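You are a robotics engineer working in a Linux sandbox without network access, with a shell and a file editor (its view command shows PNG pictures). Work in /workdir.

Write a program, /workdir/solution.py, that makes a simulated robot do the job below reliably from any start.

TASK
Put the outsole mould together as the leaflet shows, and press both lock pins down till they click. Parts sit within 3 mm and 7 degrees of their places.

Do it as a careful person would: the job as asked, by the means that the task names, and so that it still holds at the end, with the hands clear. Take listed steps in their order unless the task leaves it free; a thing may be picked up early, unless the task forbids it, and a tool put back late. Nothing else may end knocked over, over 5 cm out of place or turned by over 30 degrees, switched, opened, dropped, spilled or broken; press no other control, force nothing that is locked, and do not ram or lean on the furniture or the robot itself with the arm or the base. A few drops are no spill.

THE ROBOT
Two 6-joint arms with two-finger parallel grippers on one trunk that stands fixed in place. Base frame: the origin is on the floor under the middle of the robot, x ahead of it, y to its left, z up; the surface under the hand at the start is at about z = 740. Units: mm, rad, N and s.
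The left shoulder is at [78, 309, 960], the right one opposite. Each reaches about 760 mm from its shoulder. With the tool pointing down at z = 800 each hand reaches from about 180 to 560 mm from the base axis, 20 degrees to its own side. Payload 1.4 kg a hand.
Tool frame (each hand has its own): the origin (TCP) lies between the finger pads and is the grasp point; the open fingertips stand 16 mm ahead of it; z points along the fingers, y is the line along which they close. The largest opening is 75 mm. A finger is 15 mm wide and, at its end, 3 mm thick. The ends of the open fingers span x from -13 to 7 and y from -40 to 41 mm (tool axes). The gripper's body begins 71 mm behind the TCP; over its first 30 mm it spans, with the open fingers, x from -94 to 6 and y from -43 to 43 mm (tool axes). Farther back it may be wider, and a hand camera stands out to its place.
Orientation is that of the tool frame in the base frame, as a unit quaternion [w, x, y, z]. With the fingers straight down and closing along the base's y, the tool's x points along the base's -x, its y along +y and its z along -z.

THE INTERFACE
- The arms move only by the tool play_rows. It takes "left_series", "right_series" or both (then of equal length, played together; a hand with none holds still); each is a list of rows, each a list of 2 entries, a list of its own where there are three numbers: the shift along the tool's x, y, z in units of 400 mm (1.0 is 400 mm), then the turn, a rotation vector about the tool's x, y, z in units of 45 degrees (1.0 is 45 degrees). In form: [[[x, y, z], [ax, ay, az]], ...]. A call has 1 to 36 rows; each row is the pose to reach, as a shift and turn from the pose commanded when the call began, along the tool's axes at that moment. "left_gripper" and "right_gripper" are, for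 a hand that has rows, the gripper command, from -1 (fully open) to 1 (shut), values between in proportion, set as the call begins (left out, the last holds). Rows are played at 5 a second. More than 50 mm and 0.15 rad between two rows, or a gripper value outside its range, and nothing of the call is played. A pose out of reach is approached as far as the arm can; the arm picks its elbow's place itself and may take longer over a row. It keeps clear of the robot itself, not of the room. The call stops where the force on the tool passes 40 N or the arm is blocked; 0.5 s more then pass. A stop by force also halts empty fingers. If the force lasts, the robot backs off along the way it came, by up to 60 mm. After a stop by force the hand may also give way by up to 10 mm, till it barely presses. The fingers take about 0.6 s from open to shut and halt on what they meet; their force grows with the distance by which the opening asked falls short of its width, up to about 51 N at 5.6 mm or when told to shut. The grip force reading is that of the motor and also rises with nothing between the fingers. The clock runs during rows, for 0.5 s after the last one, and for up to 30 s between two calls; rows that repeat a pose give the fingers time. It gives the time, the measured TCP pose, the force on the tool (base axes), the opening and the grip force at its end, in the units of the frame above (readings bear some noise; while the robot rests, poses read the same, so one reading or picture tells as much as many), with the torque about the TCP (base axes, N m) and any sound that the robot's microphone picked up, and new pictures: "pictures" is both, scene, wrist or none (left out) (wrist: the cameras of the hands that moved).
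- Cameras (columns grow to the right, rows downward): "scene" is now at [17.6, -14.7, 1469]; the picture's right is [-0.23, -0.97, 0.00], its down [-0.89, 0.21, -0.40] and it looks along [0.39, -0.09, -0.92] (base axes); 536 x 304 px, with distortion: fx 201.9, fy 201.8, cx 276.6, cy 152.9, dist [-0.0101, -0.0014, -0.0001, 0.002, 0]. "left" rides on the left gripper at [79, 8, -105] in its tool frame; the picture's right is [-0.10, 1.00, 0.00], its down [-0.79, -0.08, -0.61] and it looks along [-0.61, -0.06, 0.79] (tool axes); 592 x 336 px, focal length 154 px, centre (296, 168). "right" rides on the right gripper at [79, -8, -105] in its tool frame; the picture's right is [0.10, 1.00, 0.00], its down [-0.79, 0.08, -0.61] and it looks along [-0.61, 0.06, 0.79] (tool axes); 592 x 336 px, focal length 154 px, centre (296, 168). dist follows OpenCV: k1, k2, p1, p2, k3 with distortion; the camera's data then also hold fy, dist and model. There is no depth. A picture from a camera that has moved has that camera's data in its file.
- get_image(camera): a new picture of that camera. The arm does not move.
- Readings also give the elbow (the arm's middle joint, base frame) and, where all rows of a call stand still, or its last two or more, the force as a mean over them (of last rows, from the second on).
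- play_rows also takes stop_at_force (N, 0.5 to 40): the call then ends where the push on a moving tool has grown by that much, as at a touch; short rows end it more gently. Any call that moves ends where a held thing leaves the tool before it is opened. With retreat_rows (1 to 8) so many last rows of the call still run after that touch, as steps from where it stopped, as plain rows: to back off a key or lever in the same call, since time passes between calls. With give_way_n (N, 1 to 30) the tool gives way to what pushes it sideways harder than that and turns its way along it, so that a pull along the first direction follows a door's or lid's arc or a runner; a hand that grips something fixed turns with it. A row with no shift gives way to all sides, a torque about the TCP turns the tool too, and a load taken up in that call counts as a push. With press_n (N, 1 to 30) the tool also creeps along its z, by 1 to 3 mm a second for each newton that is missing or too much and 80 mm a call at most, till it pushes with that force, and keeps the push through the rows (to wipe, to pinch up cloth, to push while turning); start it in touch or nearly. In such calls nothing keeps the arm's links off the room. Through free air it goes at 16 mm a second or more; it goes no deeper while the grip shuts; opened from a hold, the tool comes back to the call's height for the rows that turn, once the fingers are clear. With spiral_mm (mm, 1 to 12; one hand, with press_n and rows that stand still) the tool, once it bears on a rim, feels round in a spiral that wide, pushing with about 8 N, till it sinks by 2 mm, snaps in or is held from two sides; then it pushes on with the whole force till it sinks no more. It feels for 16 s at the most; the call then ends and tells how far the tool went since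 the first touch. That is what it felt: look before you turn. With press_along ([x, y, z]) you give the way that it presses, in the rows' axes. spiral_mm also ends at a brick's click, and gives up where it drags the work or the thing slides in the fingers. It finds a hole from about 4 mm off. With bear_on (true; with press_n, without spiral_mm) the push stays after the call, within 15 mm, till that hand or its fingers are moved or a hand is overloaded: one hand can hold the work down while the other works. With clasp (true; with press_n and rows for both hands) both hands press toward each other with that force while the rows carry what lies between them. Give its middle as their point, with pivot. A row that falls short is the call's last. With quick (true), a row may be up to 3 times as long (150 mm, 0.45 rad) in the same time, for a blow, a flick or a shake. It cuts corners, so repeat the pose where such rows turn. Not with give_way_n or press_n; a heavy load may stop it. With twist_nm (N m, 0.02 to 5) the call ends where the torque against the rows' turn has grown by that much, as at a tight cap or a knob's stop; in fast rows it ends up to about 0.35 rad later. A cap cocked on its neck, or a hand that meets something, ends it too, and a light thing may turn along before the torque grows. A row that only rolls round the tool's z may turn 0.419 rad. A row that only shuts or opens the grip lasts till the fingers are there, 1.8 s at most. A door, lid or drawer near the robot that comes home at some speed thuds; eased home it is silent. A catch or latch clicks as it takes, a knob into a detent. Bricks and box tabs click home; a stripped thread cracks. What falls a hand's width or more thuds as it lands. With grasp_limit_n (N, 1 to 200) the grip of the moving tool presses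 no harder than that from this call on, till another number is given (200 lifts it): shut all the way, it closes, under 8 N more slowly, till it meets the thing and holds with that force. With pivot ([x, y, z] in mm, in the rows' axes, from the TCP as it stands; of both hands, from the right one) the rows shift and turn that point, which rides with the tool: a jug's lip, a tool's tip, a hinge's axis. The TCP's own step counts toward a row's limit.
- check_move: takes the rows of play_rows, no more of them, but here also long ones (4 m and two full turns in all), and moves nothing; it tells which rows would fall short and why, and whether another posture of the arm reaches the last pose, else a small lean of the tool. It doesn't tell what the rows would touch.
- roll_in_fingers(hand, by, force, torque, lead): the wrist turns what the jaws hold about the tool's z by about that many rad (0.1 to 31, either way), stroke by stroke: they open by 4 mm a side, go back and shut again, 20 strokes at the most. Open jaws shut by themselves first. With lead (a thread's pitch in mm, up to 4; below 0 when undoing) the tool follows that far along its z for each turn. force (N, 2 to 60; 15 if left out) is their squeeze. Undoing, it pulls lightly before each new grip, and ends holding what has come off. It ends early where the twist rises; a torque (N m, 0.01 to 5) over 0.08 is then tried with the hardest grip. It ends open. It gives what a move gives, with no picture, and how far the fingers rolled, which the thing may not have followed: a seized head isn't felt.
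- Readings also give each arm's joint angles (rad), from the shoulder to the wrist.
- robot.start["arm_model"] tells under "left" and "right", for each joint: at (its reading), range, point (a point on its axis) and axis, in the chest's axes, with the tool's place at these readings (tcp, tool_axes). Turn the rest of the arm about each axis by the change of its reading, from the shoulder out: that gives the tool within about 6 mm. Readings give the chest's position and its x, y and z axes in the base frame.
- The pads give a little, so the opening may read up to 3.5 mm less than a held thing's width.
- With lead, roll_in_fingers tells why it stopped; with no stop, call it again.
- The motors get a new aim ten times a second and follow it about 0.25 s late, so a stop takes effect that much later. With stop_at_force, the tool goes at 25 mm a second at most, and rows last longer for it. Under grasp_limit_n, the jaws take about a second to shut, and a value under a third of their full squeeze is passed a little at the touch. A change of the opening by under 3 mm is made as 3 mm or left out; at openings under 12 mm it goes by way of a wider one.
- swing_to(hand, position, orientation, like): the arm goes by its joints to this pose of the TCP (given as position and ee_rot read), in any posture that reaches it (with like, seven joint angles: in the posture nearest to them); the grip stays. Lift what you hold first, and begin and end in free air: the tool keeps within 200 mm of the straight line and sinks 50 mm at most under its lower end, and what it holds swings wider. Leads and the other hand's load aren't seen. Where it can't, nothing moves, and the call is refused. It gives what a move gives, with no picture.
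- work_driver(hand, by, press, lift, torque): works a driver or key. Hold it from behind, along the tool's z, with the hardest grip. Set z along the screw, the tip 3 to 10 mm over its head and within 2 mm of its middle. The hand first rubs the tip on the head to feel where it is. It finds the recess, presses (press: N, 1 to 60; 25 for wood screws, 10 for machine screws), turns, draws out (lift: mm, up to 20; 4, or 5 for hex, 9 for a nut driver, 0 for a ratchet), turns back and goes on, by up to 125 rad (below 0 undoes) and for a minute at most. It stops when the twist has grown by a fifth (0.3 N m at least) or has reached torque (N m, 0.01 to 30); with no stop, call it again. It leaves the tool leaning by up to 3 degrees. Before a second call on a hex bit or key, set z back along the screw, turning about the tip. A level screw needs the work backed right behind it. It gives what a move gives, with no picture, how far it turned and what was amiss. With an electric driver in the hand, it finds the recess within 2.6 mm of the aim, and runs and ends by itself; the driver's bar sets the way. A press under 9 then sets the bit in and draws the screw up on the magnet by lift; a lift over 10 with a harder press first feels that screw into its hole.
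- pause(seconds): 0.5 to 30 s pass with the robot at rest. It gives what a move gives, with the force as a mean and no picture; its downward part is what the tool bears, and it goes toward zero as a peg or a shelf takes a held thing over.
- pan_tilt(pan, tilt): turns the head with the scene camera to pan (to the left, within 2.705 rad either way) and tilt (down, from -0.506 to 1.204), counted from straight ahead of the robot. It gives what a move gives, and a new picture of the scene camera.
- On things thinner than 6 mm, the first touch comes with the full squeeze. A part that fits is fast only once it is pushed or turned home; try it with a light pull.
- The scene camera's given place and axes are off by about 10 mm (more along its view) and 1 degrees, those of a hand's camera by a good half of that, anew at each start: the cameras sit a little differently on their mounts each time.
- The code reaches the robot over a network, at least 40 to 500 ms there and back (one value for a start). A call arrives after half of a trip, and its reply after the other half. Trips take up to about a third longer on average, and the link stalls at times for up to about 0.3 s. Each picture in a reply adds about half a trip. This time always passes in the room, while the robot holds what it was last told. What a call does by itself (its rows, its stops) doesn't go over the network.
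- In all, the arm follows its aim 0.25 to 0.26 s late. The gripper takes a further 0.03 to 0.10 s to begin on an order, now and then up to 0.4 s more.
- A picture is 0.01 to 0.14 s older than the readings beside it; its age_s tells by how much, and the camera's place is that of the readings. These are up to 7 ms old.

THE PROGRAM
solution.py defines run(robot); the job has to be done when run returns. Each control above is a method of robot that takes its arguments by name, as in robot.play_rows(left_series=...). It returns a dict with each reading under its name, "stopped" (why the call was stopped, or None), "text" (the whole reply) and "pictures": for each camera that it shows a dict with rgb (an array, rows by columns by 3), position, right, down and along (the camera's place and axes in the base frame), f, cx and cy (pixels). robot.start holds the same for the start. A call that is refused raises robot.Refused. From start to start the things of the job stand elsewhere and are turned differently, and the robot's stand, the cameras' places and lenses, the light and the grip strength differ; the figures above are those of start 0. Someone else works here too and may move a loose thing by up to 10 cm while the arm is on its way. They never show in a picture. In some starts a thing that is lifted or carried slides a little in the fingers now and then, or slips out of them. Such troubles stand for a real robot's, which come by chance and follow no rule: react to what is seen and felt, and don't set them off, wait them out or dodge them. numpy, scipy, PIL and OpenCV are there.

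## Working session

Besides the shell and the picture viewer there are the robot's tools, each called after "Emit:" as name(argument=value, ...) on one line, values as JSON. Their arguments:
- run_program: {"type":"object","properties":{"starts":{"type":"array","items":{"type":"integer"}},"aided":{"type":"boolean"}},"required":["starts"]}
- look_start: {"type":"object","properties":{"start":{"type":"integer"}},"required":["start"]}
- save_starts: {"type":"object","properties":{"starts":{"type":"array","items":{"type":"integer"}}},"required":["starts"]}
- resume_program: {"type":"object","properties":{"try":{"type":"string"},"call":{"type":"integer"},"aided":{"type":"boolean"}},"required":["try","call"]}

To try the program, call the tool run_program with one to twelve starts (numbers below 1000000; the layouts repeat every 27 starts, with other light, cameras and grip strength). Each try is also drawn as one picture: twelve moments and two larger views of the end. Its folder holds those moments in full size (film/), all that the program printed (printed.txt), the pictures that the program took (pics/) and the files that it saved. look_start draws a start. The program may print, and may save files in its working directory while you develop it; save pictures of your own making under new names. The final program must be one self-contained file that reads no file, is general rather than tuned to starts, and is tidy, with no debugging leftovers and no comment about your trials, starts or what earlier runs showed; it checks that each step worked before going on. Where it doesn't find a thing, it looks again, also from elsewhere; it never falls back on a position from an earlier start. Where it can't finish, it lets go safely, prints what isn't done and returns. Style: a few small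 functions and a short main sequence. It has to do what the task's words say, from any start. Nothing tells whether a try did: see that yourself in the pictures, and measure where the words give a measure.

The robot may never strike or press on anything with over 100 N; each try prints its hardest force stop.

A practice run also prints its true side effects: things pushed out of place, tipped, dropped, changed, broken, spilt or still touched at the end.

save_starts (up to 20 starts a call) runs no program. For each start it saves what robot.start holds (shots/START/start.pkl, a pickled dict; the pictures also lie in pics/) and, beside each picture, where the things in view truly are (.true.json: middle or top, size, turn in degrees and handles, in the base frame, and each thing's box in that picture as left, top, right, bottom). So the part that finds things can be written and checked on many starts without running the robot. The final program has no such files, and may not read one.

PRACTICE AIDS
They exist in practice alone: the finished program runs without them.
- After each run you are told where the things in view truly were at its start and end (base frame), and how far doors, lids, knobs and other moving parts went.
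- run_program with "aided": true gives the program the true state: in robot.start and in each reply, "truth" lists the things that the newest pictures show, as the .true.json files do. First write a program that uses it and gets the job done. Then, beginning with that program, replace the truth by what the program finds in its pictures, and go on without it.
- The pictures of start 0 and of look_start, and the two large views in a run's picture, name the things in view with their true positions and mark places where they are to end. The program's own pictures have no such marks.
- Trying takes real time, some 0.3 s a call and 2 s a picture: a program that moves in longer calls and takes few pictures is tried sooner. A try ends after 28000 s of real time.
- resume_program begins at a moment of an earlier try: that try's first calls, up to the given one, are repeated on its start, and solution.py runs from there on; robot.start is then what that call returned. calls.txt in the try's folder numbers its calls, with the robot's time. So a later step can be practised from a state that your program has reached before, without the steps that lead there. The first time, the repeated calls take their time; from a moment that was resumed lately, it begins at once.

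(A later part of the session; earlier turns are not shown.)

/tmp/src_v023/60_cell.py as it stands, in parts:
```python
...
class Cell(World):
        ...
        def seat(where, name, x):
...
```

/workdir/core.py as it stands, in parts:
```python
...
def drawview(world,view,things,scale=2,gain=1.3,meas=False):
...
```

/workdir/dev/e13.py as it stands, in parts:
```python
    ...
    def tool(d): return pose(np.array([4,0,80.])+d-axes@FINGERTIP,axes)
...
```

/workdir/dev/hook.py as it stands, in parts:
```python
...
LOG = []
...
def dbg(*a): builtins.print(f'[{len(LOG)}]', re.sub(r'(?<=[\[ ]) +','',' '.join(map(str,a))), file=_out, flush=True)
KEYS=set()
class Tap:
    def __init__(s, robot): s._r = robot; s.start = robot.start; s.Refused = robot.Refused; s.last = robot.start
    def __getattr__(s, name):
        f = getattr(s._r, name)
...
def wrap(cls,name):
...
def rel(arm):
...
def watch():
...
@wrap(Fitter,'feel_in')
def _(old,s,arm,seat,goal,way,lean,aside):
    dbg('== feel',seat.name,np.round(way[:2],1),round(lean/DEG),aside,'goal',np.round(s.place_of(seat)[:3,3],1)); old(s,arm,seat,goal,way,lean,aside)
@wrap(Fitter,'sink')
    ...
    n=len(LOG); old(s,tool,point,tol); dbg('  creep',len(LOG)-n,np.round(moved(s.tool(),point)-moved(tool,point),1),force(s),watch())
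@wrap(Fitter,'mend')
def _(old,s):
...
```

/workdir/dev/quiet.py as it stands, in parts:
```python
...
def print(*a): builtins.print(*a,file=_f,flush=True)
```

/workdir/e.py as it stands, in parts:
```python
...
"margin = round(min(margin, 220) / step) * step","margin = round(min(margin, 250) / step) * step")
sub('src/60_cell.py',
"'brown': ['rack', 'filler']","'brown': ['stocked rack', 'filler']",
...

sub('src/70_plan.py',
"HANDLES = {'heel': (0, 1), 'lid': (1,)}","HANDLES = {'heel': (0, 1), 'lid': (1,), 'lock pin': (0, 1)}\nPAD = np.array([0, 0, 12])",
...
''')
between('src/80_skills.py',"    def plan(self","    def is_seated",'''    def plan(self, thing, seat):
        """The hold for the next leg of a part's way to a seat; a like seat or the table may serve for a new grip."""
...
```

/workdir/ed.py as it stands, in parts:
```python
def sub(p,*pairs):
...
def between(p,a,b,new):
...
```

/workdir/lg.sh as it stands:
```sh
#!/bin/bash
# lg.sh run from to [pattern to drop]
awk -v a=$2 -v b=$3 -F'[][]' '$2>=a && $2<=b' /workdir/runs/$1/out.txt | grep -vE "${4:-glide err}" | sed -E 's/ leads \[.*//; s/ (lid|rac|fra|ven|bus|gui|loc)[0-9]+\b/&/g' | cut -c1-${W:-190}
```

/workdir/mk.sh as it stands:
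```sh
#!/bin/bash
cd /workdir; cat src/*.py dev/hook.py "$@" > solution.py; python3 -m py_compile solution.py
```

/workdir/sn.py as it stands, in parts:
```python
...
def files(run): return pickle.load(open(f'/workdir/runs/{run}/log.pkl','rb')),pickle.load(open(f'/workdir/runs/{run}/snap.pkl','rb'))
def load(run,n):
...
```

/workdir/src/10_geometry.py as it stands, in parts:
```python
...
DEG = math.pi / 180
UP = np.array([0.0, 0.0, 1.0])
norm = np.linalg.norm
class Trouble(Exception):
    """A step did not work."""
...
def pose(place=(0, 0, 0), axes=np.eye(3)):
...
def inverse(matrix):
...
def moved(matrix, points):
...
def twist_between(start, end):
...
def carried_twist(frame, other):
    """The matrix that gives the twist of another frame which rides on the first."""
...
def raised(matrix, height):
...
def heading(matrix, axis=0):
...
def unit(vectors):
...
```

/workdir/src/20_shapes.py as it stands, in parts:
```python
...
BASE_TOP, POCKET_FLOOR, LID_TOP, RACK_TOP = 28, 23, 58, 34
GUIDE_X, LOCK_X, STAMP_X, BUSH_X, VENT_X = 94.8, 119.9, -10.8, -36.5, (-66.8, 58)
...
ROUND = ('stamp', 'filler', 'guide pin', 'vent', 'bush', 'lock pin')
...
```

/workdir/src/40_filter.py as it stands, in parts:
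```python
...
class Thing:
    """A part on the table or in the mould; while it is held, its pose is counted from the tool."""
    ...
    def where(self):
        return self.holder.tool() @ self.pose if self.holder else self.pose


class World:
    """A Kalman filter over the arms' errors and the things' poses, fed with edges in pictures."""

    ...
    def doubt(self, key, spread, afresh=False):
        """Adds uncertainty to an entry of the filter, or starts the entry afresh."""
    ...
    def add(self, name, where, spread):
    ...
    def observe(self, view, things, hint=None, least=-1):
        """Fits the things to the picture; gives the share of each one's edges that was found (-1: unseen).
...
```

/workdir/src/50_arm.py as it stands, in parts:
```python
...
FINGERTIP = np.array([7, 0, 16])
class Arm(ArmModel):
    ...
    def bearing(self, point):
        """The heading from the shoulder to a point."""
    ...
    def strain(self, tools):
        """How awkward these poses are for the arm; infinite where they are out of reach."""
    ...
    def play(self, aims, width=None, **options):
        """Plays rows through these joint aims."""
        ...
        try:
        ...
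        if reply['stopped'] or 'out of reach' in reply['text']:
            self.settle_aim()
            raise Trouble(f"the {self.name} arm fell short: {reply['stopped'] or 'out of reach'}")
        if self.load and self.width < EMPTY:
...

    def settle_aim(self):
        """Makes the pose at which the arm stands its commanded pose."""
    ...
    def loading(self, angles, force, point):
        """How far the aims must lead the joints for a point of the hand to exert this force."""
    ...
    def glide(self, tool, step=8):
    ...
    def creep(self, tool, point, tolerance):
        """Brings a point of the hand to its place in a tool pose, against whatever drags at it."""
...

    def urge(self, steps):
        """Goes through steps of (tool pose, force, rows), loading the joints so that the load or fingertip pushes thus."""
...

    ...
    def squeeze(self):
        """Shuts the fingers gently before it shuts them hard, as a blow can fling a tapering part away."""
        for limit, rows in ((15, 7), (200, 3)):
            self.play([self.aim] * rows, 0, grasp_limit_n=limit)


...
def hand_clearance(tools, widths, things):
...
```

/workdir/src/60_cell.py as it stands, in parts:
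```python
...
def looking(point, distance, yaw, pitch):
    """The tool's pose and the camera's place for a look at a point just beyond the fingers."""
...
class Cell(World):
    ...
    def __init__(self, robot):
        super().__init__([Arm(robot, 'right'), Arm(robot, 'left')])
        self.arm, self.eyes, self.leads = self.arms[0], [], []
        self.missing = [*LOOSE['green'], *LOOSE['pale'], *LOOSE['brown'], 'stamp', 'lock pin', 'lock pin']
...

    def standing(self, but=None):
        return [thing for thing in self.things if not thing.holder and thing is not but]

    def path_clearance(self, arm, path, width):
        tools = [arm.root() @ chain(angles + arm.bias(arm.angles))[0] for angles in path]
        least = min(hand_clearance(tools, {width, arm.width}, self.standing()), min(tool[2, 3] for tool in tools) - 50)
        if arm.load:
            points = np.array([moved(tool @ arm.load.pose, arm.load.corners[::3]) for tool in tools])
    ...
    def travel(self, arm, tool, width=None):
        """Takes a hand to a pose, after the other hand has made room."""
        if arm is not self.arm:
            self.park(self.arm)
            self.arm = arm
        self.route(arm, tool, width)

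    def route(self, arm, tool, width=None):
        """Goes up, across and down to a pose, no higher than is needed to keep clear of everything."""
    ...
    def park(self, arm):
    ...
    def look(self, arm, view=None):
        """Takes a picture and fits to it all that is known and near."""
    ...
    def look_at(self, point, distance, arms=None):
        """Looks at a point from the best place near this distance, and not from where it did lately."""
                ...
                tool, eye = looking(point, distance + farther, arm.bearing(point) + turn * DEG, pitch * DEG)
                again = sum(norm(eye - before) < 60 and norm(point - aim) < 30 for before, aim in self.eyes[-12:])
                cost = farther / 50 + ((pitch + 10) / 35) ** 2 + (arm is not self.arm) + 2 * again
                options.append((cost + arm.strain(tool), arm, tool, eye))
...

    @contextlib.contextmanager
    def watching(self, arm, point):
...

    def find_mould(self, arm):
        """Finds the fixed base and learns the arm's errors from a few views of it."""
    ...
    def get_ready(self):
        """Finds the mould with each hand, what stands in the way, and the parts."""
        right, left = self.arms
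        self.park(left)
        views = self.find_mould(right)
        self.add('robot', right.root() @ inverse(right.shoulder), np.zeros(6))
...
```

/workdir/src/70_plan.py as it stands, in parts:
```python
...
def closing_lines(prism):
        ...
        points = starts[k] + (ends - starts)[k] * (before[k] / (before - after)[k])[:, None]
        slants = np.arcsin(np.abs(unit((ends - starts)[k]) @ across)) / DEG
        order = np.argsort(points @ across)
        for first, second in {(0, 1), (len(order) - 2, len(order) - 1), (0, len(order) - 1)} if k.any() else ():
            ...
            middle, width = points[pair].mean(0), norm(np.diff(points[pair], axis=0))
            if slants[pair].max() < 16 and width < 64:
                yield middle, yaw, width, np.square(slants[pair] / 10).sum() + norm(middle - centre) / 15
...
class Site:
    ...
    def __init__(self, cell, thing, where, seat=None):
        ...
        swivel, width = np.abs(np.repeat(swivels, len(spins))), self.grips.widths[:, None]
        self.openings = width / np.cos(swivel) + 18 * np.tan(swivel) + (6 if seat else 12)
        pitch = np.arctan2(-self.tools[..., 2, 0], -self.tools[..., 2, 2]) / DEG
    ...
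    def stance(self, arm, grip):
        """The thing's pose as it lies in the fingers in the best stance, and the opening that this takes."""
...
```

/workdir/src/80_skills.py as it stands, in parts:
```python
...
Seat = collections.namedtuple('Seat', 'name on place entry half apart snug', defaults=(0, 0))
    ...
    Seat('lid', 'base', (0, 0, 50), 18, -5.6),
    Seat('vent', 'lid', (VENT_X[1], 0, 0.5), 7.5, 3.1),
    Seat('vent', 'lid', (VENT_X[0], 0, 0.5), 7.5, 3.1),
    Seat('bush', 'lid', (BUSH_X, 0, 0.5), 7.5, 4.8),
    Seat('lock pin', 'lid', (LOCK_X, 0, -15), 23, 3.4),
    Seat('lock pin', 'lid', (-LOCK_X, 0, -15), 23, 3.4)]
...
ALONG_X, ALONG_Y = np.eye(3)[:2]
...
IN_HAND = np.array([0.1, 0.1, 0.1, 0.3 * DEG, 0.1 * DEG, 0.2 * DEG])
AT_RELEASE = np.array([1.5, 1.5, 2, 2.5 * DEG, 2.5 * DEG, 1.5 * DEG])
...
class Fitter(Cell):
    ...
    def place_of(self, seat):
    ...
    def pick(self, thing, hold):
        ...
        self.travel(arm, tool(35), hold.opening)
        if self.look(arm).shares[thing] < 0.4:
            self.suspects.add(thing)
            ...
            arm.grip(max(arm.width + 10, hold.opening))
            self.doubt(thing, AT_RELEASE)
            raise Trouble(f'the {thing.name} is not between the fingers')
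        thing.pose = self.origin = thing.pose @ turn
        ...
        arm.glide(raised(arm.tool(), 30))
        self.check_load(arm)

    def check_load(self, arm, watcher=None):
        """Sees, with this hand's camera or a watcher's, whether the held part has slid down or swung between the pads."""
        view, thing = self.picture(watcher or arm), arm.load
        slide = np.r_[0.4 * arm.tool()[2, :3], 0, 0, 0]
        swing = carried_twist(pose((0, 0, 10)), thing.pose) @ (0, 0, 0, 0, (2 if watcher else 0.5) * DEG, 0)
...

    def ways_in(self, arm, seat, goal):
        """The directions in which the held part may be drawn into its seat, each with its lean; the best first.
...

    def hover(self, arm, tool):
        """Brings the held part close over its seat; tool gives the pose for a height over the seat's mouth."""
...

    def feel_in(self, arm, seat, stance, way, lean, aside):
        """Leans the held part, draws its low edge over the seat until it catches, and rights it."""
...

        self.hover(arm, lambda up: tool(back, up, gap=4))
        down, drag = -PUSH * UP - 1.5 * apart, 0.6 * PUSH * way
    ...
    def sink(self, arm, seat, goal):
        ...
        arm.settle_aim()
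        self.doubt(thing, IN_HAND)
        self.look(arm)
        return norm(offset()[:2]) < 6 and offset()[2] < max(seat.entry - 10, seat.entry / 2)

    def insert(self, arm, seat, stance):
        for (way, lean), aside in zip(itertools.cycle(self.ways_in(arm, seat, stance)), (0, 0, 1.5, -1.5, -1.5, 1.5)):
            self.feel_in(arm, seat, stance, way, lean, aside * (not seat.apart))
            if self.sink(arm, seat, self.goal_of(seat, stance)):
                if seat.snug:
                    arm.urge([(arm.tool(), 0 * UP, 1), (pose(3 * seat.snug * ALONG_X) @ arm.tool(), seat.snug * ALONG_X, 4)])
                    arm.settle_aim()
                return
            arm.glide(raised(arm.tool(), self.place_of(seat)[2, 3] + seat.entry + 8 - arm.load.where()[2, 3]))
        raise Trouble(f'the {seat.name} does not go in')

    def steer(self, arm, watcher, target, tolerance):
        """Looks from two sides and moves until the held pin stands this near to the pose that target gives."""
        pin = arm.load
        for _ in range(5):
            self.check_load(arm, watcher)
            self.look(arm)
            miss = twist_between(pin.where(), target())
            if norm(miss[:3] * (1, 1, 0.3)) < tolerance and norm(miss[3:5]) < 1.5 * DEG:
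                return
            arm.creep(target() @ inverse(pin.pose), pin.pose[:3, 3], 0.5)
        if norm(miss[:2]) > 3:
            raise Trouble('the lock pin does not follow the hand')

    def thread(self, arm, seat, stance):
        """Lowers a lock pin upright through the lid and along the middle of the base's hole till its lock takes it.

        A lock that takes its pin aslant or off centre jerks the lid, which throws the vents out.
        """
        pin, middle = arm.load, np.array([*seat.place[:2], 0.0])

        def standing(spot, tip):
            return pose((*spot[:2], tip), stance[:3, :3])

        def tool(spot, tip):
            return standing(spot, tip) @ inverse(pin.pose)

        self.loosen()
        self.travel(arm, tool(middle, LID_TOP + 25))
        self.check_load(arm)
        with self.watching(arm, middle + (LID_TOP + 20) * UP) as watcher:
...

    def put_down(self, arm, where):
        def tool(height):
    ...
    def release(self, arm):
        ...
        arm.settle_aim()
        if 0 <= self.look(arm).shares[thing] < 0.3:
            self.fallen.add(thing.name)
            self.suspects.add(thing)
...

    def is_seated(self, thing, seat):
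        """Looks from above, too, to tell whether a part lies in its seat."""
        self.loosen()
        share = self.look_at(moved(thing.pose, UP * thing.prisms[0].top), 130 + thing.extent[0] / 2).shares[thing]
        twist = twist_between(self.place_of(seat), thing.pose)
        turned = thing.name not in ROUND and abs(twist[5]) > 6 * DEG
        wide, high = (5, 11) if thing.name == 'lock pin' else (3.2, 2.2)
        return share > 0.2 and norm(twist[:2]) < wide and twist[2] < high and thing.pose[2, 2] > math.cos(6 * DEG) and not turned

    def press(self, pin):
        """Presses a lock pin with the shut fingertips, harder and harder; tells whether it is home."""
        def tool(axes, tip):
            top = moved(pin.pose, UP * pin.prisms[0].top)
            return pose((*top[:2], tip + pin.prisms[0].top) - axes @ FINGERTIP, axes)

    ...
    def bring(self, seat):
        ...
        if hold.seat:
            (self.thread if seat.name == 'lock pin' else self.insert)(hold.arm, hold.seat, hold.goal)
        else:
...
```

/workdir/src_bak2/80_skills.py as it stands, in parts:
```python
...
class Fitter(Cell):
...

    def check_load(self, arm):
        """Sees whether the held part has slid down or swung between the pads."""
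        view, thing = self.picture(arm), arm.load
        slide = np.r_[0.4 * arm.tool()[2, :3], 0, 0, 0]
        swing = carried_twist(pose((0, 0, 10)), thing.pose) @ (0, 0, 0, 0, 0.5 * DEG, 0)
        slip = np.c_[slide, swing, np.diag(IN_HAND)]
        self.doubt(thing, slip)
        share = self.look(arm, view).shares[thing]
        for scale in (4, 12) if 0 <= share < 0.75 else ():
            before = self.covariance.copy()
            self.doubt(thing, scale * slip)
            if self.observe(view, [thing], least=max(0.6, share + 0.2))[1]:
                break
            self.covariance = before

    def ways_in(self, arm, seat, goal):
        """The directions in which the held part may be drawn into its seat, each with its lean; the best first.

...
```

```bash
cd /workdir; W=230 ./lg.sh 050_start0 765 812
```

```text
[765] look l [-252. -92. 191.] inn [-0.2 -0.1 -0.1] bas97 rac96 ven100 bus98 fra70 q3 -0.2 | 
[765]  recognise [-239. -55. 0.] lid@90:0.97 lid@-90:0.53 lid@125:0.12 -> lid [-239. -57. 0.] yaw 90.0 up [0. 0.] true err [-2. -1. 0.] yaw 92 tilt 0
[765] == plan lid [-238.7 -56.2 0. ] yaw 92.0 up [0. 0.] true err [-1.7 -0.2 0. ] yaw 92 tilt 0 | l c11.5 w13 p50/50 y97/5 o25 tilt0.00 -> lid [0. -0. 50.] 0.3s
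[767] look l [-238. -69. 61.] inn [0.3 0.6 0.9] bas90 rac95 ven83 bus82 gui99 loc92 fil50 fra76 lid66 q3 0.7 | 
[771] look l [-238. -68. 45.] inn [-0.1 -0.2 -0.5] bas92 rac84 ven72 bus90 gui91 loc89 lid64 q3 0.7 | 
[775] look l [-238. -67. 28.] inn [-0.1 -0.3 -0.1] bas69 rac95 ven41 bus92 gui83 loc90 lid72 q3 0.7 | 
[777]  grip 0 moved [-0.1 -2.1 -0.6] w 13.7 T [-237.8 -69.6 27.1]
[778] look l [-237. -70. 27.] inn [0.4 0. -0. ] bas71 rac92 ven80 bus87 gui87 loc83 lid26 q3 0.7 | lid [-238.6 -56.3 0.5] up [-1.2 0.3] yaw 93.0 err [-1.9 0.8 0.5]
[780] look l [-236. -69. 58.] inn [0.4 -0.2 -0.8] bas88 rac89 ven84 bus87 gui88 fil50 fra79 lid29 q3 0.7 | lid [-236.9 -55.3 31.8] up [-1.1 -0.5] yaw 92.9 err [-1.2 0.6 0.8]
[780] == feel lid [0. 1.] -12 0 goal [0. -0. 50.]
[782] look l [-18. -9. 123.] inn [-2.3 2.7 -4.4] bas14 fra0 lid41 q3 -0.2 | lid [-4.6 -1.9 98.1] up [0.1 -13.4] yaw 0.3 err [-1.9 3.3 -2.4]
[785] look l [-18. -14. 104.] inn [0.6 2.6 1.2] bas13 fra7 lid39 q3 -0.2 | lid [-5.6 -7.9 78.7] up [1.1 -11.7] yaw 0.3 err [-1.6 5.8 -1.7]
[790] look l [-13. -19. 91.] inn [-0.4 -3.2 -4.3] bas56 fra63 lid45 q3 -0.2 | lid [-0.6 -12.8 66. ] up [0.6 -10.7] yaw 0.3 err [-0.8 2.2 -3.4]
[792] look l [-10. -18. 97.] inn [2.7 -3.6 0.9] bas54 lid44 q3 -0.2 | lid [3.6 -11.9 72. ] up [-0.3 -11.7] yaw -0.3 err [0.2 -1.2 -4.4]
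[793]  urge lag [-2.8 2.4 -3.1] [-0.3 0.4 0.3] F [1.7 -2.2 0.8] lid [-3.1 5.2 63.9] up [0.5 -11.6] yaw 0.3 err [0.8 -2.1 -5.5] 
[794]  urge lag [-1.9 2.5 -0.5] [0.4 0.1 0.5] F [-3.3 -4.9 2.9] lid [-2. 2.8 62.5] up [0.1 -0.4] yaw 0.5 err [1.7 -1.5 -5.5] 
[795]  urge lag [0.2 2.7 11.1] [0.6 -0.5 0.4] F [-2.2 -3.6 4.9] lid [0.5 3. 61.7] up [-0.5 -0.6] yaw 0.4 err [3. -2.4 -6.3] 
[796]  urge lag [-3.3 2.4 2.4] [0.5 0.9 0.6] F [3.3 5.7 1.8] lid [-3.7 2.8 60.9] up [0.9 -0.5] yaw 0.6 err [3.2 -2.6 -5.1] 
[798] look l [-18. 5. 93.] inn [-1.6 2.4 5. ] bas84 fra2 lid40 q3 -0.6 | lid [-6. 6.9 66.6] up [1.3 -1. ] yaw 1.7 err [2.1 0.4 1.5]
[798] == sunk False [-6. 6.9 16.6] true err [2.1 0.4 1.5] yaw 6 tilt 2
[799] == feel lid [0. 1.] -12 0 goal [0. -0. 50.]
[802] look l [-27. -14. 94.] inn [-5.6 5.2 -5.1] bas50 lid46 q3 -0.2 | lid [-14.8 -8.2 68.3] up [2.3 -10.5] yaw 1.6 err [-5.5 5.8 -4. ]
[804] look l [-11. -14. 101.] inn [2.4 0.6 2.1] bas27 fra6 lid41 q3 -0.2 | lid [2.7 -7.8 75.7] up [-0.3 -12.7] yaw -0.5 err [-2.6 6.7 -1.7]
[808] look l [-14. -17. 92.] inn [-0.5 -2. -5.1] bas60 fra26 lid42 q3 -0.2 | lid [-0.7 -11.1 66.5] up [0.3 -11.4] yaw -0.3 err [-2.9 4.7 -5.8]
[809]  urge lag [-5.1 -2.2 -9.6] [-1.2 1.2 0.4] F [-0.6 -3.2 0.5] lid [-5.6 0.3 57.1] up [1.3 -10.7] yaw 0.3 err [-4.6 5.2 -8.2] 
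[810]  urge lag [-2.1 -0.4 -6. ] [0. 1.2 0.5] F [4.2 6. 2.4] lid [-2.7 -0.3 56.8] up [1.2 -0. ] yaw 0.5 err [-2.7 5.4 -8.2] 
[811]  urge lag [-1.1 -0.2 4.6] [0.2 0.7 0.5] F [-1.1 -3.3 3.9] lid [-1.4 -0. 52.4] up [0.7 -0.2] yaw 0.5 err [-2.6 4.7 -9.6] 
[812]  urge lag [-0.6 -0.5 3.9] [0.1 0.5 0.3] F [-1.2 -3.1 4.2] lid [-0.9 -0.4 51.8] up [0.5 -0.1] yaw 0.3 err [-2. 5.3 -9.2] 
```

```bash
cd /workdir; cat core.py | head -20; cp -r src src_bak3; cat > t_refit.py <<'E'
from sn import *
import time
def refit(c,view,thing,share,hints,spread):
    before=c.covariance.copy(); c.doubt(thing,spread); R=[]
    for h in hints:
        R.append(c.observe(view,[thing],(thing,h),least=2)[0][0])
    print('   ',np.round(R,2))
    return R
for run,n in [('050_start0',778),('050_start0',780),('050_start0',782),('050_start0',790),('050_start4',511),('050_start4',545)]:
    S=files(run)[1]; n=min(k for k in S if k>=n)
    c,a,v=load(run,n); t=a.load
    if t is None: print(run,n,'no load'); continue
    t0=time.time(); sh=c.look(a,v).shares; print(run,n,t.name,{k.name:round(x,2) for k,x in sh.items() if x>=0},round(time.time()-t0,2))
    swing=carried_twist(pose((0,0,10)),t.pose)@(0,0,0,0,DEG,0)
    slide=np.r_[a.tool()[2,:3],0,0,0]
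    spread=np.c_[1.5*slide,2*swing,4*np.diag(IN_HAND)]
    t0=time.time(); R=refit(c,v,t,0,[k*swing for k in (-12,-8,-4,0,4,8,12)],spread); print(round(time.time()-t0,2))
    k=(-12,-8,-4,0,4,8,12)[np.argmax(R)]; p=t.pose.copy(); c.observe(v,[t],(t,k*swing)); print('   ',np.round(twist_between(p,t.pose)*[1,1,1,57,57,57],1), np.round(t.where()[:3,3],1),np.round(t.where()[:2,2]/DEG,1),round(heading(t.where())/DEG,1))
    cv2.imwrite(f'/tmp/r_{run}_{n}.jpg',drawview(c,v,c.things))
E
python3 t_refit.py
```

```text
import glob,pickle,sys,time
for f in sorted(glob.glob('/workdir/src/*.py')): exec(compile(open(f).read(),f,'exec'))
from mont import mont
np.set_printoptions(precision=2,suppress=True,linewidth=190)
def drawview(world,view,things,scale=2,gain=1.3,meas=False):
    im=cv2.resize(np.clip(view.rgb[...,::-1]*gain,0,255).astype(np.uint8),None,fx=scale,fy=scale,interpolation=cv2.INTER_CUBIC)
    for t in things:
        rows,tones=world.visible_edges(view,t) if t else world.finger_edges(view)
        if not len(rows): continue
        px=view.pixels(rows[:,0]); r,n,o,c,s=world.measure(view,t,world.covariance,0)
        for (x,y),oo,cc in zip(px,o,c):
            cv2.circle(im,(int(((x+.5)*scale-.5)*16),int(((y+.5)*scale-.5)*16)),12,(0,255,0) if cc>.3 and abs(oo)<1 else (0,0,255),-1,cv2.LINE_AA,4)
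    return im
def robot2world(B): return pose((0,0,-740),rot_z(90*DEG))@pose((-B[0],-B[1]-12,0))
050_start0 778 lid {'base': np.float64(0.71), 'rack': np.float64(0.92), 'vent': np.float64(0.8), 'bush': np.float64(0.87), 'guide pin': np.float64(0.87), 'lock pin': np.float64(0.83), 'lid': np.float64(0.26)} 0.37
    [0.16 0.16 0.28 0.24 0.2  0.19 0.26]
0.54
    [-0.3  0.1 -0.2 -0.1 -0.5  0.1] [-238.7  -56.3    0.9] [-0.6 -0.2] 92.9Traceback (most recent call last):
  File "/workdir/t_refit.py", line 19, in <module>
    cv2.imwrite(f'/tmp/r_{run}_{n}.jpg',drawview(c,v,c.things))
                                        ~~~~~~~~^^^^^^^^^^^^^^
  File "/workdir/core.py", line 8, in drawview
    rows,tones=world.visible_edges(view,t) if t else world.finger_edges(view)
               ~~~~~~~~~~~~~~~~~~~^^^^^^^^
  File "/workdir/src/40_filter.py", line 164, in visible_edges
    rows, tones = np.vstack(rows).reshape(-1, 3, 3) @ where[:3, :3].T, np.array(tones, str)
                  ~~~~~~~~~^^^^^^
    return _nx.concatenate(arrs, 0, dtype=dtype, casting=casting)
           ~~~~~~~~~~~~~~~^^^^^^^^^^^^^^^^^^^^^^^^^^^^^^^^^^^^^^^
ValueError: need at least one array to concatenate
```

```bash
cd /workdir; sed -i 's/drawview(c,v,c.things))/drawview(c,v,[x for x in c.things if x.prisms[0].tone]))/' t_refit.py; python3 t_refit.py 2>&1 | sed 's/np.float64//g'; python3 - <<'E'
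import cv2,numpy as np,glob
fs=sorted(glob.glob('/tmp/r_050*.jpg')); ims=[cv2.imread(f)[100:600,200:1000] for f in fs[:6]]
while len(ims)%2: ims.append(ims[0]*0)
cv2.imwrite('/tmp/m.jpg',np.vstack([np.hstack(ims[i:i+2]) for i in range(0,len(ims),2)])); print(fs)
E
```

```text
050_start0 778 lid {'base': (0.71), 'rack': (0.92), 'vent': (0.8), 'bush': (0.87), 'guide pin': (0.87), 'lock pin': (0.83), 'lid': (0.26)} 0.4
    [0.16 0.16 0.28 0.24 0.2  0.19 0.26]
0.57
    [-0.3  0.1 -0.2 -0.1 -0.5  0.1] [-238.7  -56.3    0.9] [-0.6 -0.2] 92.9
050_start0 780 lid {'base': (0.88), 'rack': (0.9), 'vent': (0.85), 'bush': (0.87), 'guide pin': (0.88), 'filler': (0.5), 'frame': (0.79), 'lid': (0.26)} 0.41
    [0.22 0.39 0.33 0.33 0.3  0.16 0.34]
0.55
    [ 0.   0.1  0.7 -3.6 -1.5 -1.1] [-237.   -55.    31.1] [ 0.9 -1.4] 96.1
050_start0 782 lid {'base': (0.16), 'frame': (0.0), 'lid': (0.35)} 0.86
    [0.21 0.25 0.38 0.4  0.31 0.22 0.4 ]
0.61
    [-0.4  0.5 -0.2  0.4 -0.1 -0.3] [-4.5 -2.  98.6] [ -0.  -12.9] 0.3
050_start0 790 lid {'base': (0.56), 'frame': (0.62), 'lid': (0.44)} 0.88
    [0.25 0.29 0.45 0.44 0.33 0.19 0.46]
0.58
    [ 0.   0.   0.   0.1 -0.2  0.2] [  0.2 -13.   66. ] [  0.3 -11.3] -0.1
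050_start4 512 lid {'base': (0.69), 'rack': (0.72), 'guide pin': (0.55), 'stamp': (0.69), 'arch': (0.44), 'heel': (0.38), 'ball': (0.11), 'toe': (0.1), 'filler': (0.41), 'frame': (0.61), 'lid': (0.49)} 0.75
    [0.49 0.49 0.5  0.5  0.49 0.47 0.48]
0.56
    [-0.   0.   0.1  0.5 -0.1  0.3] [-1.3  8.5 73.6] [-0.3 11.7] -0.3
050_start4 548 lid {'base': (0.63), 'rack': (0.75), 'guide pin': (0.89), 'arch': (0.03), 'heel': (0.0), 'ball': (0.32), 'toe': (0.06), 'filler': (0.55), 'frame': (0.62), 'lid': (0.55)} 0.73
    [0.58 0.57 0.57 0.57 0.57 0.57 0.57]
0.53
    [ 0.1  0.1 -0.3  0.3  0.7  0.3] [  5.4 -15.8  74.4] [-0.5 -9.2] -0.2
['/tmp/r_050_start0_778.jpg', '/tmp/r_050_start0_780.jpg', '/tmp/r_050_start0_782.jpg', '/tmp/r_050_start0_790.jpg', '/tmp/r_050_start4_512.jpg', '/tmp/r_050_start4_548.jpg']
```

View /tmp/m.jpg

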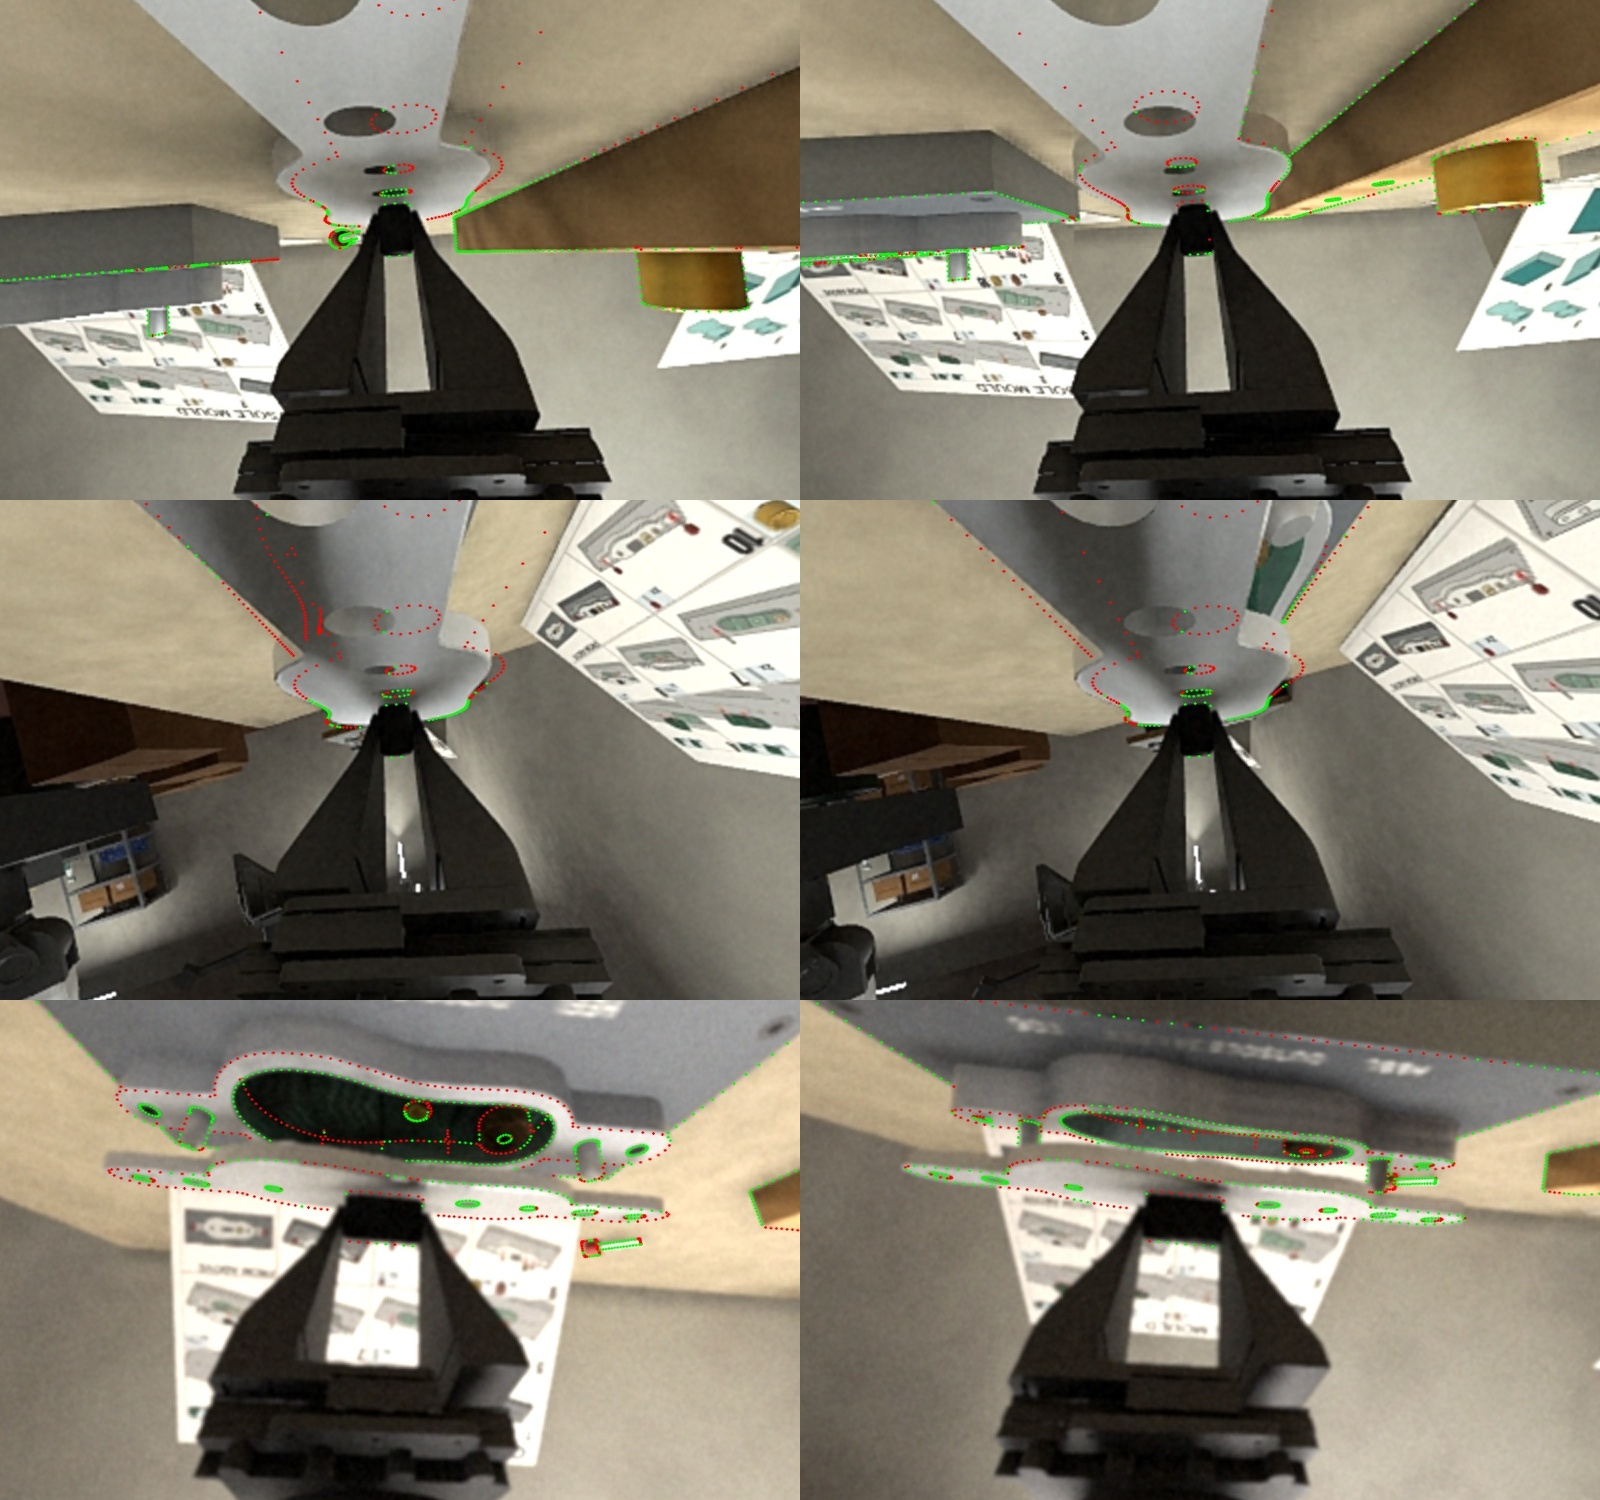

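```bash
cd /workdir; cat > p1.py <<'E'
from ed import *
sub('src/70_plan.py',
"""        slants = np.arcsin(np.abs(unit((ends - starts)[k]) @ across)) / DEG
""","""        slants = np.arctan((ends - starts)[k] @ across / (after - before)[k]) / DEG
""",
"""            if slants[pair].max() < 16 and width < 64:""",
"""            if np.abs(slants[pair]).max() < 16 and abs(slants[pair].mean()) < 3 and width < 64:""",
"""(6 if seat else 12)""","""(6 if seat and seat.on != 'lid' else 12)""")
sub('src/50_arm.py',
"""    def urge(self, steps):""",
'''    def lower(self, tool, point, push):
        """Lowers a point of the hand to its place in a tool pose without straying sideways; gives the height left.

        Where the way is barred, it pushes harder and harder until it has reached the given push.
        """
        force, height = 0, np.inf
        for _ in range(40):
            last, height = height, (moved(self.tool(), point) - moved(tool, point))[2]
            sinking = last - height > 0.4
            force = max(force - (last - height) / 2, 0) if sinking else force + 0.7
            if height < 0.3 or force > push:
                break
            level = self.nearest(raised(tool, height))
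            step = self.nearest(raised(tool, height - 1.5)) - level if sinking else self.loading(level, -0.7 * UP, point)
            self.play([self.aim + 0.7 * (level - self.angles) + step] * 2)
        return height

    def urge(self, steps):''',
"""        for limit, rows in ((15, 7), (200, 3)):""","""        self.settle_aim()
        for limit, rows in ((15, 7), (200, 3)):""")
sub('src/60_cell.py',
"""        self.arm, self.eyes, self.leads = self.arms[0], [], []""",
"""        self.arm, self.watchers, self.eyes, self.leads = self.arms[0], [], [], []""",
"""        if arm is not self.arm:
            self.park(self.arm)
            self.arm = arm
        self.route(arm, tool, width)""",
"""        self.park(arm.other)
        self.arm, self.watchers = arm, []
        self.route(arm, tool, width)""",
"""                again = sum(norm(eye - before) < 60 and norm(point - aim) < 30 for before, aim in self.eyes[-12:])
                cost = farther / 50 + ((pitch + 10) / 35) ** 2 + (arm is not self.arm) + 2 * again""",
"""                again = sum(max(0.8 - norm(unit(eye - point) - unit(before - point)), 0)
                            for before, aim in self.eyes[-12:] if norm(point - aim) < 30)
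                cost = farther / 50 + ((pitch + 10) / 35) ** 2 + (arm is not self.arm) + 6 * again""",
"""        right, left = self.arms
        self.park(left)
""","""        right, left = self.arms
""",
"""    def standing(self, but=None):
        return [thing for thing in self.things if not thing.holder and thing is not but]
""","""    def standing(self, but=None):
        return [thing for thing in self.things if not thing.holder and thing is not but]

    def obstacles(self, arm):
        load = arm.other.load
        return self.standing() + ([Thing(load.name, load.where())] if load else [])
""",
"""        least = min(hand_clearance(tools, {width, arm.width}, self.standing()), min(tool[2, 3] for tool in tools) - 50)""",
"""        least = min(hand_clearance(tools, {width, arm.width}, self.obstacles(arm)), min(tool[2, 3] for tool in tools) - 50)""")
between('src/60_cell.py',"    @contextlib.contextmanager","    def find_mould",'''    def watch(self, arm):
        """Sends the other hand to look at this one's load from the side, until one of them travels."""
        watcher, point = arm.other, arm.load.where()[:3, 3]

        def cost(tool):
            blocked = hand_clearance([tool], {0}, self.obstacles(watcher)) < 25
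            return watcher.strain(tool) + 12 * (tool[:3, 1] @ arm.tool()[:3, 1]) ** 2 - 6 * tool[2, 2] + 100 * blocked

        for distance in (235, 290, 350):
            tool = min((looking(point, distance, watcher.bearing(point) + turn * DEG, pitch * DEG)[0]
                        for turn in range(-40, 41, 10) for pitch in (20, 30, 40, 50)), key=cost)
            if not self.watchers and cost(tool) < 50:
                with contextlib.suppress(Trouble):
                    self.route(watcher, tool, 0)
                    self.watchers = [watcher]

''')
S='src/80_skills.py'
between(S,"    def check_load","    def ways_in",'''    def check_load(self, arm):
        """Sees from each camera at hand whether the held part has slid down or swung between the pads."""
        thing = arm.load
        slide = np.r_[0.4 * arm.tool()[2, :3], 0, 0, 0]
        swing = carried_twist(pose((0, 0, 10)), thing.pose) @ (0, 0, 0, 0, (2 if self.watchers else 0.5) * DEG, 0)
        slip = np.c_[slide, swing, np.diag(IN_HAND)]
        self.doubt(thing, slip)
        for view in map(self.picture, [*self.watchers, arm]):
            share = self.look(view.arm, view).shares[thing]
            for scale in (4, 12) if 0 <= share < 0.75 else ():
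                before = self.covariance.copy()
                self.doubt(thing, scale * slip)
                if self.observe(view, [thing], least=max(0.5, share + 0.2))[1]:
                    break
                self.covariance = before

''')
sub(S,
"""    def hover(self, arm, tool):""","""    def hover(self, arm, tool, watched):""",
"""            self.check_load(arm)
        arm.glide(tool(13))
        arm.settle_aim()
        self.check_load(arm)""","""            self.check_load(arm)
        if watched:
            self.watch(arm)
        arm.glide(tool(13))
        arm.settle_aim()
        self.check_load(arm)""",
"""    def feel_in(self, arm, seat, stance, way, lean, aside):""","""    def feel_in(self, arm, seat, stance, way, lean, aside, watched):""",
"""lambda up: tool(back, up, gap=4))""","""lambda up: tool(back, up, gap=4), watched)""",
"""        self.doubt(thing, IN_HAND)
        self.look(arm)
""","""        self.check_load(arm)
""",
"""        if self.look(arm).shares[thing] < 0.4:""","""        if self.look(arm).shares[thing] < 0.25:""",
"""    Seat('vent', 'lid', (VENT_X[1], 0, 0.5), 7.5, 3.1),
    Seat('vent', 'lid', (VENT_X[0], 0, 0.5), 7.5, 3.1),
    Seat('bush', 'lid', (BUSH_X, 0, 0.5), 7.5, 4.8),
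""","""    Seat('vent', 'lid', (VENT_X[1], 0, 0.5), 7.5, 3.1),
    Seat('vent', 'lid', (VENT_X[0], 0, 0.5), 7.5, 3.1),
    Seat('bush', 'lid', (BUSH_X, 0, 0.5), 7.5, 4.8),
""")
between(S,"    def insert","    def put_down",'''    def insert(self, arm, seat, stance):
        """Feels the held part into its seat; the other hand watches the lid, and any part that missed once."""
        ways = itertools.cycle(self.ways_in(arm, seat, stance))
        for attempt, aside in enumerate((0, 0, 0, 1.5, -1.5, -1.5, 1.5)):
            self.feel_in(arm, seat, stance, *next(ways), aside * (not seat.apart), attempt or seat.name == 'lid')
            if self.sink(arm, seat, self.goal_of(seat, stance)):
                break
            arm.glide(raised(arm.tool(), self.place_of(seat)[2, 3] + seat.entry + 8 - arm.load.where()[2, 3]))
        else:
            raise Trouble(f'the {seat.name} does not go in')
        if seat.snug:
            arm.urge([(arm.tool(), 0 * UP, 1), (pose(3 * seat.snug * ALONG_X) @ arm.tool(), seat.snug * ALONG_X, 4)])
            arm.settle_aim()
        if seat.name == 'lid':
            self.steer(arm, lambda: raised(self.place_of(seat), 3), 0.7)
            self.set_down(arm, self.place_of(seat), 2)

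    def steer(self, arm, target, tolerance):
        """Looks and moves until the held part stands this near to the pose that target gives."""
        thing = arm.load
        for _ in range(5):
            miss = twist_between(thing.where(), target())
            if norm(miss[:3] * (1, 1, 0.3)) > tolerance or norm(miss[3:5]) > 1.5 * DEG:
                arm.creep(target() @ inverse(thing.pose), thing.pose[:3, 3], 0.4)
            self.check_load(arm)
            miss = twist_between(thing.where(), target())
            if norm(miss[:3] * (1, 1, 0.3)) < tolerance and norm(miss[3:5]) < 1.5 * DEG:
                break

    def set_down(self, arm, where, push):
        """Lowers the held part straight down to a pose; gives the height at which it was held up."""
        left = arm.lower(where @ inverse(arm.load.pose), arm.load.pose[:3, 3], push)
        arm.settle_aim()
        return left

    def thread(self, arm, seat, stance):
        """Lowers a part upright into its hole in the lid; a lock pin goes on along the middle of the base's hole.

        Dragging the lid against the guide pins would jerk it, which throws the vents out.
        """
        def standing(spot, tip):
            return pose((*spot[:2], tip), stance[:3, :3])

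        def over_hole(tip):
            return standing(self.place_of(seat)[:3, 3], tip)

        self.loosen()
        self.travel(arm, over_hole(LID_TOP + 22) @ inverse(arm.load.pose))
        self.watch(arm)
        self.check_load(arm)
        for _ in range(5):
            self.steer(arm, lambda: over_hole(LID_TOP + 4), 0.7)
            if self.set_down(arm, over_hole(LID_TOP - 7), 3) < 2.5:
                break
            self.loosen()
        else:
            return self.insert(arm, seat, stance)
        if seat.name == 'lock pin':
            self.steer(arm, lambda: standing(seat.place, LID_TOP - 9), 0.7)
            self.set_down(arm, standing(seat.place, LID_TOP - 24), 7)

''')
sub(S,
"""        if 0 <= self.look(arm).shares[thing] < 0.3:
            self.fallen.add(thing.name)""","""        views = [self.look(eye) for eye in (*self.watchers, arm)]
        self.eyes.append((views[-1].camera[:3, 3], thing.top()))
        if 0 <= max(view.shares[thing] for view in views) < 0.3:
            self.fallen.add(thing.name)""",
"""            (self.thread if seat.name == 'lock pin' else self.insert)(hold.arm, hold.seat, hold.goal)""",
"""            (self.thread if seat.on == 'lid' else self.insert)(hold.arm, hold.seat, hold.goal)""",
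"""            top = moved(pin.pose, UP * pin.prisms[0].top)
            return pose((*top[:2], tip + pin.prisms[0].top) - axes @ FINGERTIP, axes)""",
"""            return pose((*pin.top()[:2], tip + pin.prisms[0].top) - axes @ FINGERTIP, axes)""",
"""                self.doubt(thing, AT_RELEASE)
                if not (self.is_seated(thing, seat) or self.is_seated(thing, seat)):""",
"""                if not self.is_seated(thing, seat):""")
between(S,"    def is_seated","    def press",'''    def is_seated(self, thing, seat):
        """Tells whether a part lies in its seat; where it seems not to, it is looked at from further sides."""
        wide, high = (5, 11) if thing.name == 'lock pin' else (3.2, 2.2)
        self.loosen()
        for _ in range(3):
            self.doubt(thing, AT_RELEASE / 2)
            share = self.look_at(thing.top(), 130 + thing.extent[0] / 2).shares[thing]
            twist = twist_between(self.place_of(seat), thing.pose)
            upright = thing.pose[2, 2] > math.cos(6 * DEG) and (thing.name in ROUND or abs(twist[5]) < 6 * DEG)
            if share > 0.2 and norm(twist[:2]) < wide and twist[2] < high and upright:
                return True
        return False

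''')
sub('src/40_filter.py',"""        return self.holder.tool() @ self.pose if self.holder else self.pose
""","""        return self.holder.tool() @ self.pose if self.holder else self.pose

    def top(self):
        return moved(self.where(), UP * self.prisms[0].top)
""")
sub('dev/hook.py',"def _(old,s,arm,seat,goal,way,lean,aside):","def _(old,s,arm,seat,goal,way,lean,aside,w):","old(s,arm,seat,goal,way,lean,aside)","old(s,arm,seat,goal,way,lean,aside,w)",
"@wrap(Fitter,'mend')","""@wrap(Arm,'lower')
def _(old,s,tool,point,push):
    n=len(LOG); r=old(s,tool,point,push); dbg('== lowered',len(LOG)-n,np.round(moved(s.tool(),point)-moved(tool,point),1),force(s),rel(s),watch()); return r
@wrap(Fitter,'watch')
def _(old,s,arm):
    old(s,arm); dbg('== watch',[np.round(w.tool()[:3,3]) for w in s.watchers])
@wrap(Fitter,'mend')""")
E
python3 p1.py; cat dry.py; ./mk.sh dev/full.py
```

```text
from core import *
import json,types
NAMES={'heel tread plate':'heel','arch tread plate':'arch','ball tread plate':'ball','toe tread plate':'toe','size stamp':'stamp','heel filler':'filler','mould frame':'frame','mould lid':'lid','guide pin':'guide pin','air vent':'vent','pouring bush':'bush','lock pin':'lock pin'}
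class Fake:
    Refused=KeyError
    def __init__(s,st): s.start=st
def play(s,aims,width=None,**k):
    s.aim=np.array(aims[-1]); s.angles=np.array(getattr(s,'_goal',s.aim)); s.__dict__.pop('_goal',None)
    if width is not None: s.width=width or W[0]
    return {'text':'click','stopped':None}
def follow(s,path,width=None):
    c=C[0]; tools=[s.root()@chain(a+s.bias(s.angles))[0] for a in path]
    h=hand_clearance(tools,{s.width},c.standing())
    if h<-1.5: NOTES.append(f'hit{h:.0f}')
    Q[0]=min(Q[0],min(a[2] for a in path)); s._goal=path[-1]; play(s,path,width)
def urge(s,steps):
    s._goal=s.nearest(steps[-1][0]); Q[0]=min(Q[0],s._goal[2]); return play(s,[s._goal])
Arm.play,Arm.follow,Arm.urge=play,follow,urge; Arm.settle_aim=lambda s:None
Cell.picture=lambda s,arm:types.SimpleNamespace(arm=arm)
Arm.creep=lambda s,tool,point,tol:s.glide(tool)
_thread=Fitter.thread
def thread(s,arm,seat,stance): _thread(s,arm,seat,stance); arm.angles=arm.aim=arm.nearest(s.goal_of(seat,stance)@inverse(arm.load.pose))
Fitter.thread=thread
Cell.look=lambda s,arm,view=None:types.SimpleNamespace(shares=collections.defaultdict(lambda:1))
World.doubt=lambda s,key,*a,**k:s.slots.setdefault(key,0)
def hand_over(s,thing,arm):
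    tool,where=(arm or thing.holder).tool(),thing.where(); (arm or thing.holder).load=thing if arm else None
    thing.holder,thing.pose=arm,inverse(tool)@where if arm else where
World.hand_over=hand_over
W=[0];C=[None];NOTES=[];Q=[0]
def pitch(T): return round(math.atan2(-T[2,0],-T[2,2])/DEG)
_plan=Fitter.plan
def plan(s,thing,seat):
    t0=time.time(); h=_plan(s,thing,seat)
    if not h: NOTES.append(f'DRAG from {np.int32(thing.pose[:2,3])}'); return h
    end=h.seat; W[0]=h.width-1
    NOTES.append(f"{h.arm.name[0]}{pitch(h.start@h.grip)}/{pitch(h.goal@h.grip)}c{h.cost:.0f}"+('' if end is seat else '>'+('twin' if end else str(np.int32(h.goal[:2,3]))))+(f'({time.time()-t0:.0f}s)' if time.time()-t0>5 else '')+(f' o{h.opening:.0f}w{h.width:.0f}t{(h.start@h.grip)[2,1]:.1f}' if thing.name=='lock pin' else '')); return h
Fitter.plan=plan
_put=Fitter.put_down
def put(s,arm,where): _put(s,arm,where); arm.load.pose=inverse(arm.tool())@where
Fitter.put_down=put
_sink=Fitter.sink
def sink(s,arm,seat,goal): r=_sink(s,arm,seat,goal); arm.angles=arm.aim=arm.nearest(goal@inverse(arm.load.pose)); return r
Fitter.sink=sink
_ways=Fitter.ways_in
def ways(s,*a): r=_ways(s,*a); NOTES.append('L'+'/'.join(f'{abs(l)/DEG:.0f}' for w,l in r)) if len(r)<2 or abs(r[0][1])<min(12*DEG,1.75/abs(a[1].half))-.01 else 0; return r
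Fitter.ways_in=ways
Fitter.locate=lambda s,seat:min(s.loose([seat.name]),key=lambda t:norm(t.pose[:2,3]-s.place_of(seat)[:2,3]))
_seated=Fitter.is_seated
Fitter.is_seated=lambda s,t,seat:_seated(s,t,seat) or True
def build(n):
    st=pickle.load(open(f'shots/{n}/start.pkl','rb')); T={}
    for f in glob.glob(f'shots/{n}/pics/*.true.json'):
        for x in json.load(open(f))['things']: T[x['name'],tuple(x.get('centre',()))]=x
    T=list(T.values()); bush=[x for x in T if x['name']=='pouring bush']; 
    b=bush[0]['centre'] if bush else (lambda v:(v[0]+74,v[1]))(min(x['centre'] for x in T if x['name']=='air vent'))
    B=np.array([b[0]+104,b[1]-324.7,740]); c=Fitter(Fake(st)); C[0]=c; R=rot_z(90*DEG)
    for a in c.arms: a.errors['stand'][:2]=(R@-B)[:2]-(0,-520)
    rack=pose((-324.7,-49,0),R); c.add('rack',rack,0)
    for name,xs in RACK_SEATS.items():
        for x in xs: c.add(name,rack@pose((x,0,RACK_TOP-(20 if name=='guide pin' else 7))),0)
    for x in T:
        if x['name']=='mould leaflet': p=R@(x['centre']-B); c.add('leaflet',pose((p[0],p[1],0),rot_z((x.get('yaw',-90)+90)*DEG))@pose((0,-96,0),rot_x(75*DEG)),0)
        name=NAMES.get(x['name'])
        if name and name not in RACK_SEATS:
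            p=R@(x['centre']-B); yaw=(x['yaw']+90)*DEG
            w=pose(axes=rot_z(yaw+(PINYAW if name=='lock pin' else 0)))@rests(name)[0]; t=Thing(name,w); m=moved(w,t.middle); c.add(name,pose((p[0]-m[0],p[1]-m[1],0))@w,0)
    if not c.named('leaflet'): c.add('leaflet',pose((0,200,0),rot_x(75*DEG)),0)
    return c,B
PINYAW=-90*DEG
if __name__=='__main__':
  for n in sys.argv[2:]:
    c,B=build(n); line=[]; only=sys.argv[1]
    for seat in SEATS:
        NOTES.clear(); Q[0]=0
        if not c.loose([seat.name]):
            c.fitted[seat]=c.add(seat.name,c.place_of(seat),0); continue
        try:
            if only!='all' and seat.name not in only: raise Trouble('')
            for k in range(5):
                c.bring(seat)
                if seat in c.fitted: break
            else: raise Trouble('loop')
        except Trouble as e:
            if str(e): NOTES.append(f'**{e}**')
            t=c.arm.load or c.locate(seat); t.holder=c.arm.load=None; t.pose=c.place_of(seat); c.fitted[seat]=t; c.arm.angles=c.arm.aim=c.arm.rest
        if NOTES: line.append(f"{seat.name[:3]} {' '.join(NOTES)}"+(f' q{Q[0]:.1f}' if Q[0]<-.75 else ''))
    print(n,np.int32(B[:2]),' | '.join(line),flush=True)
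```

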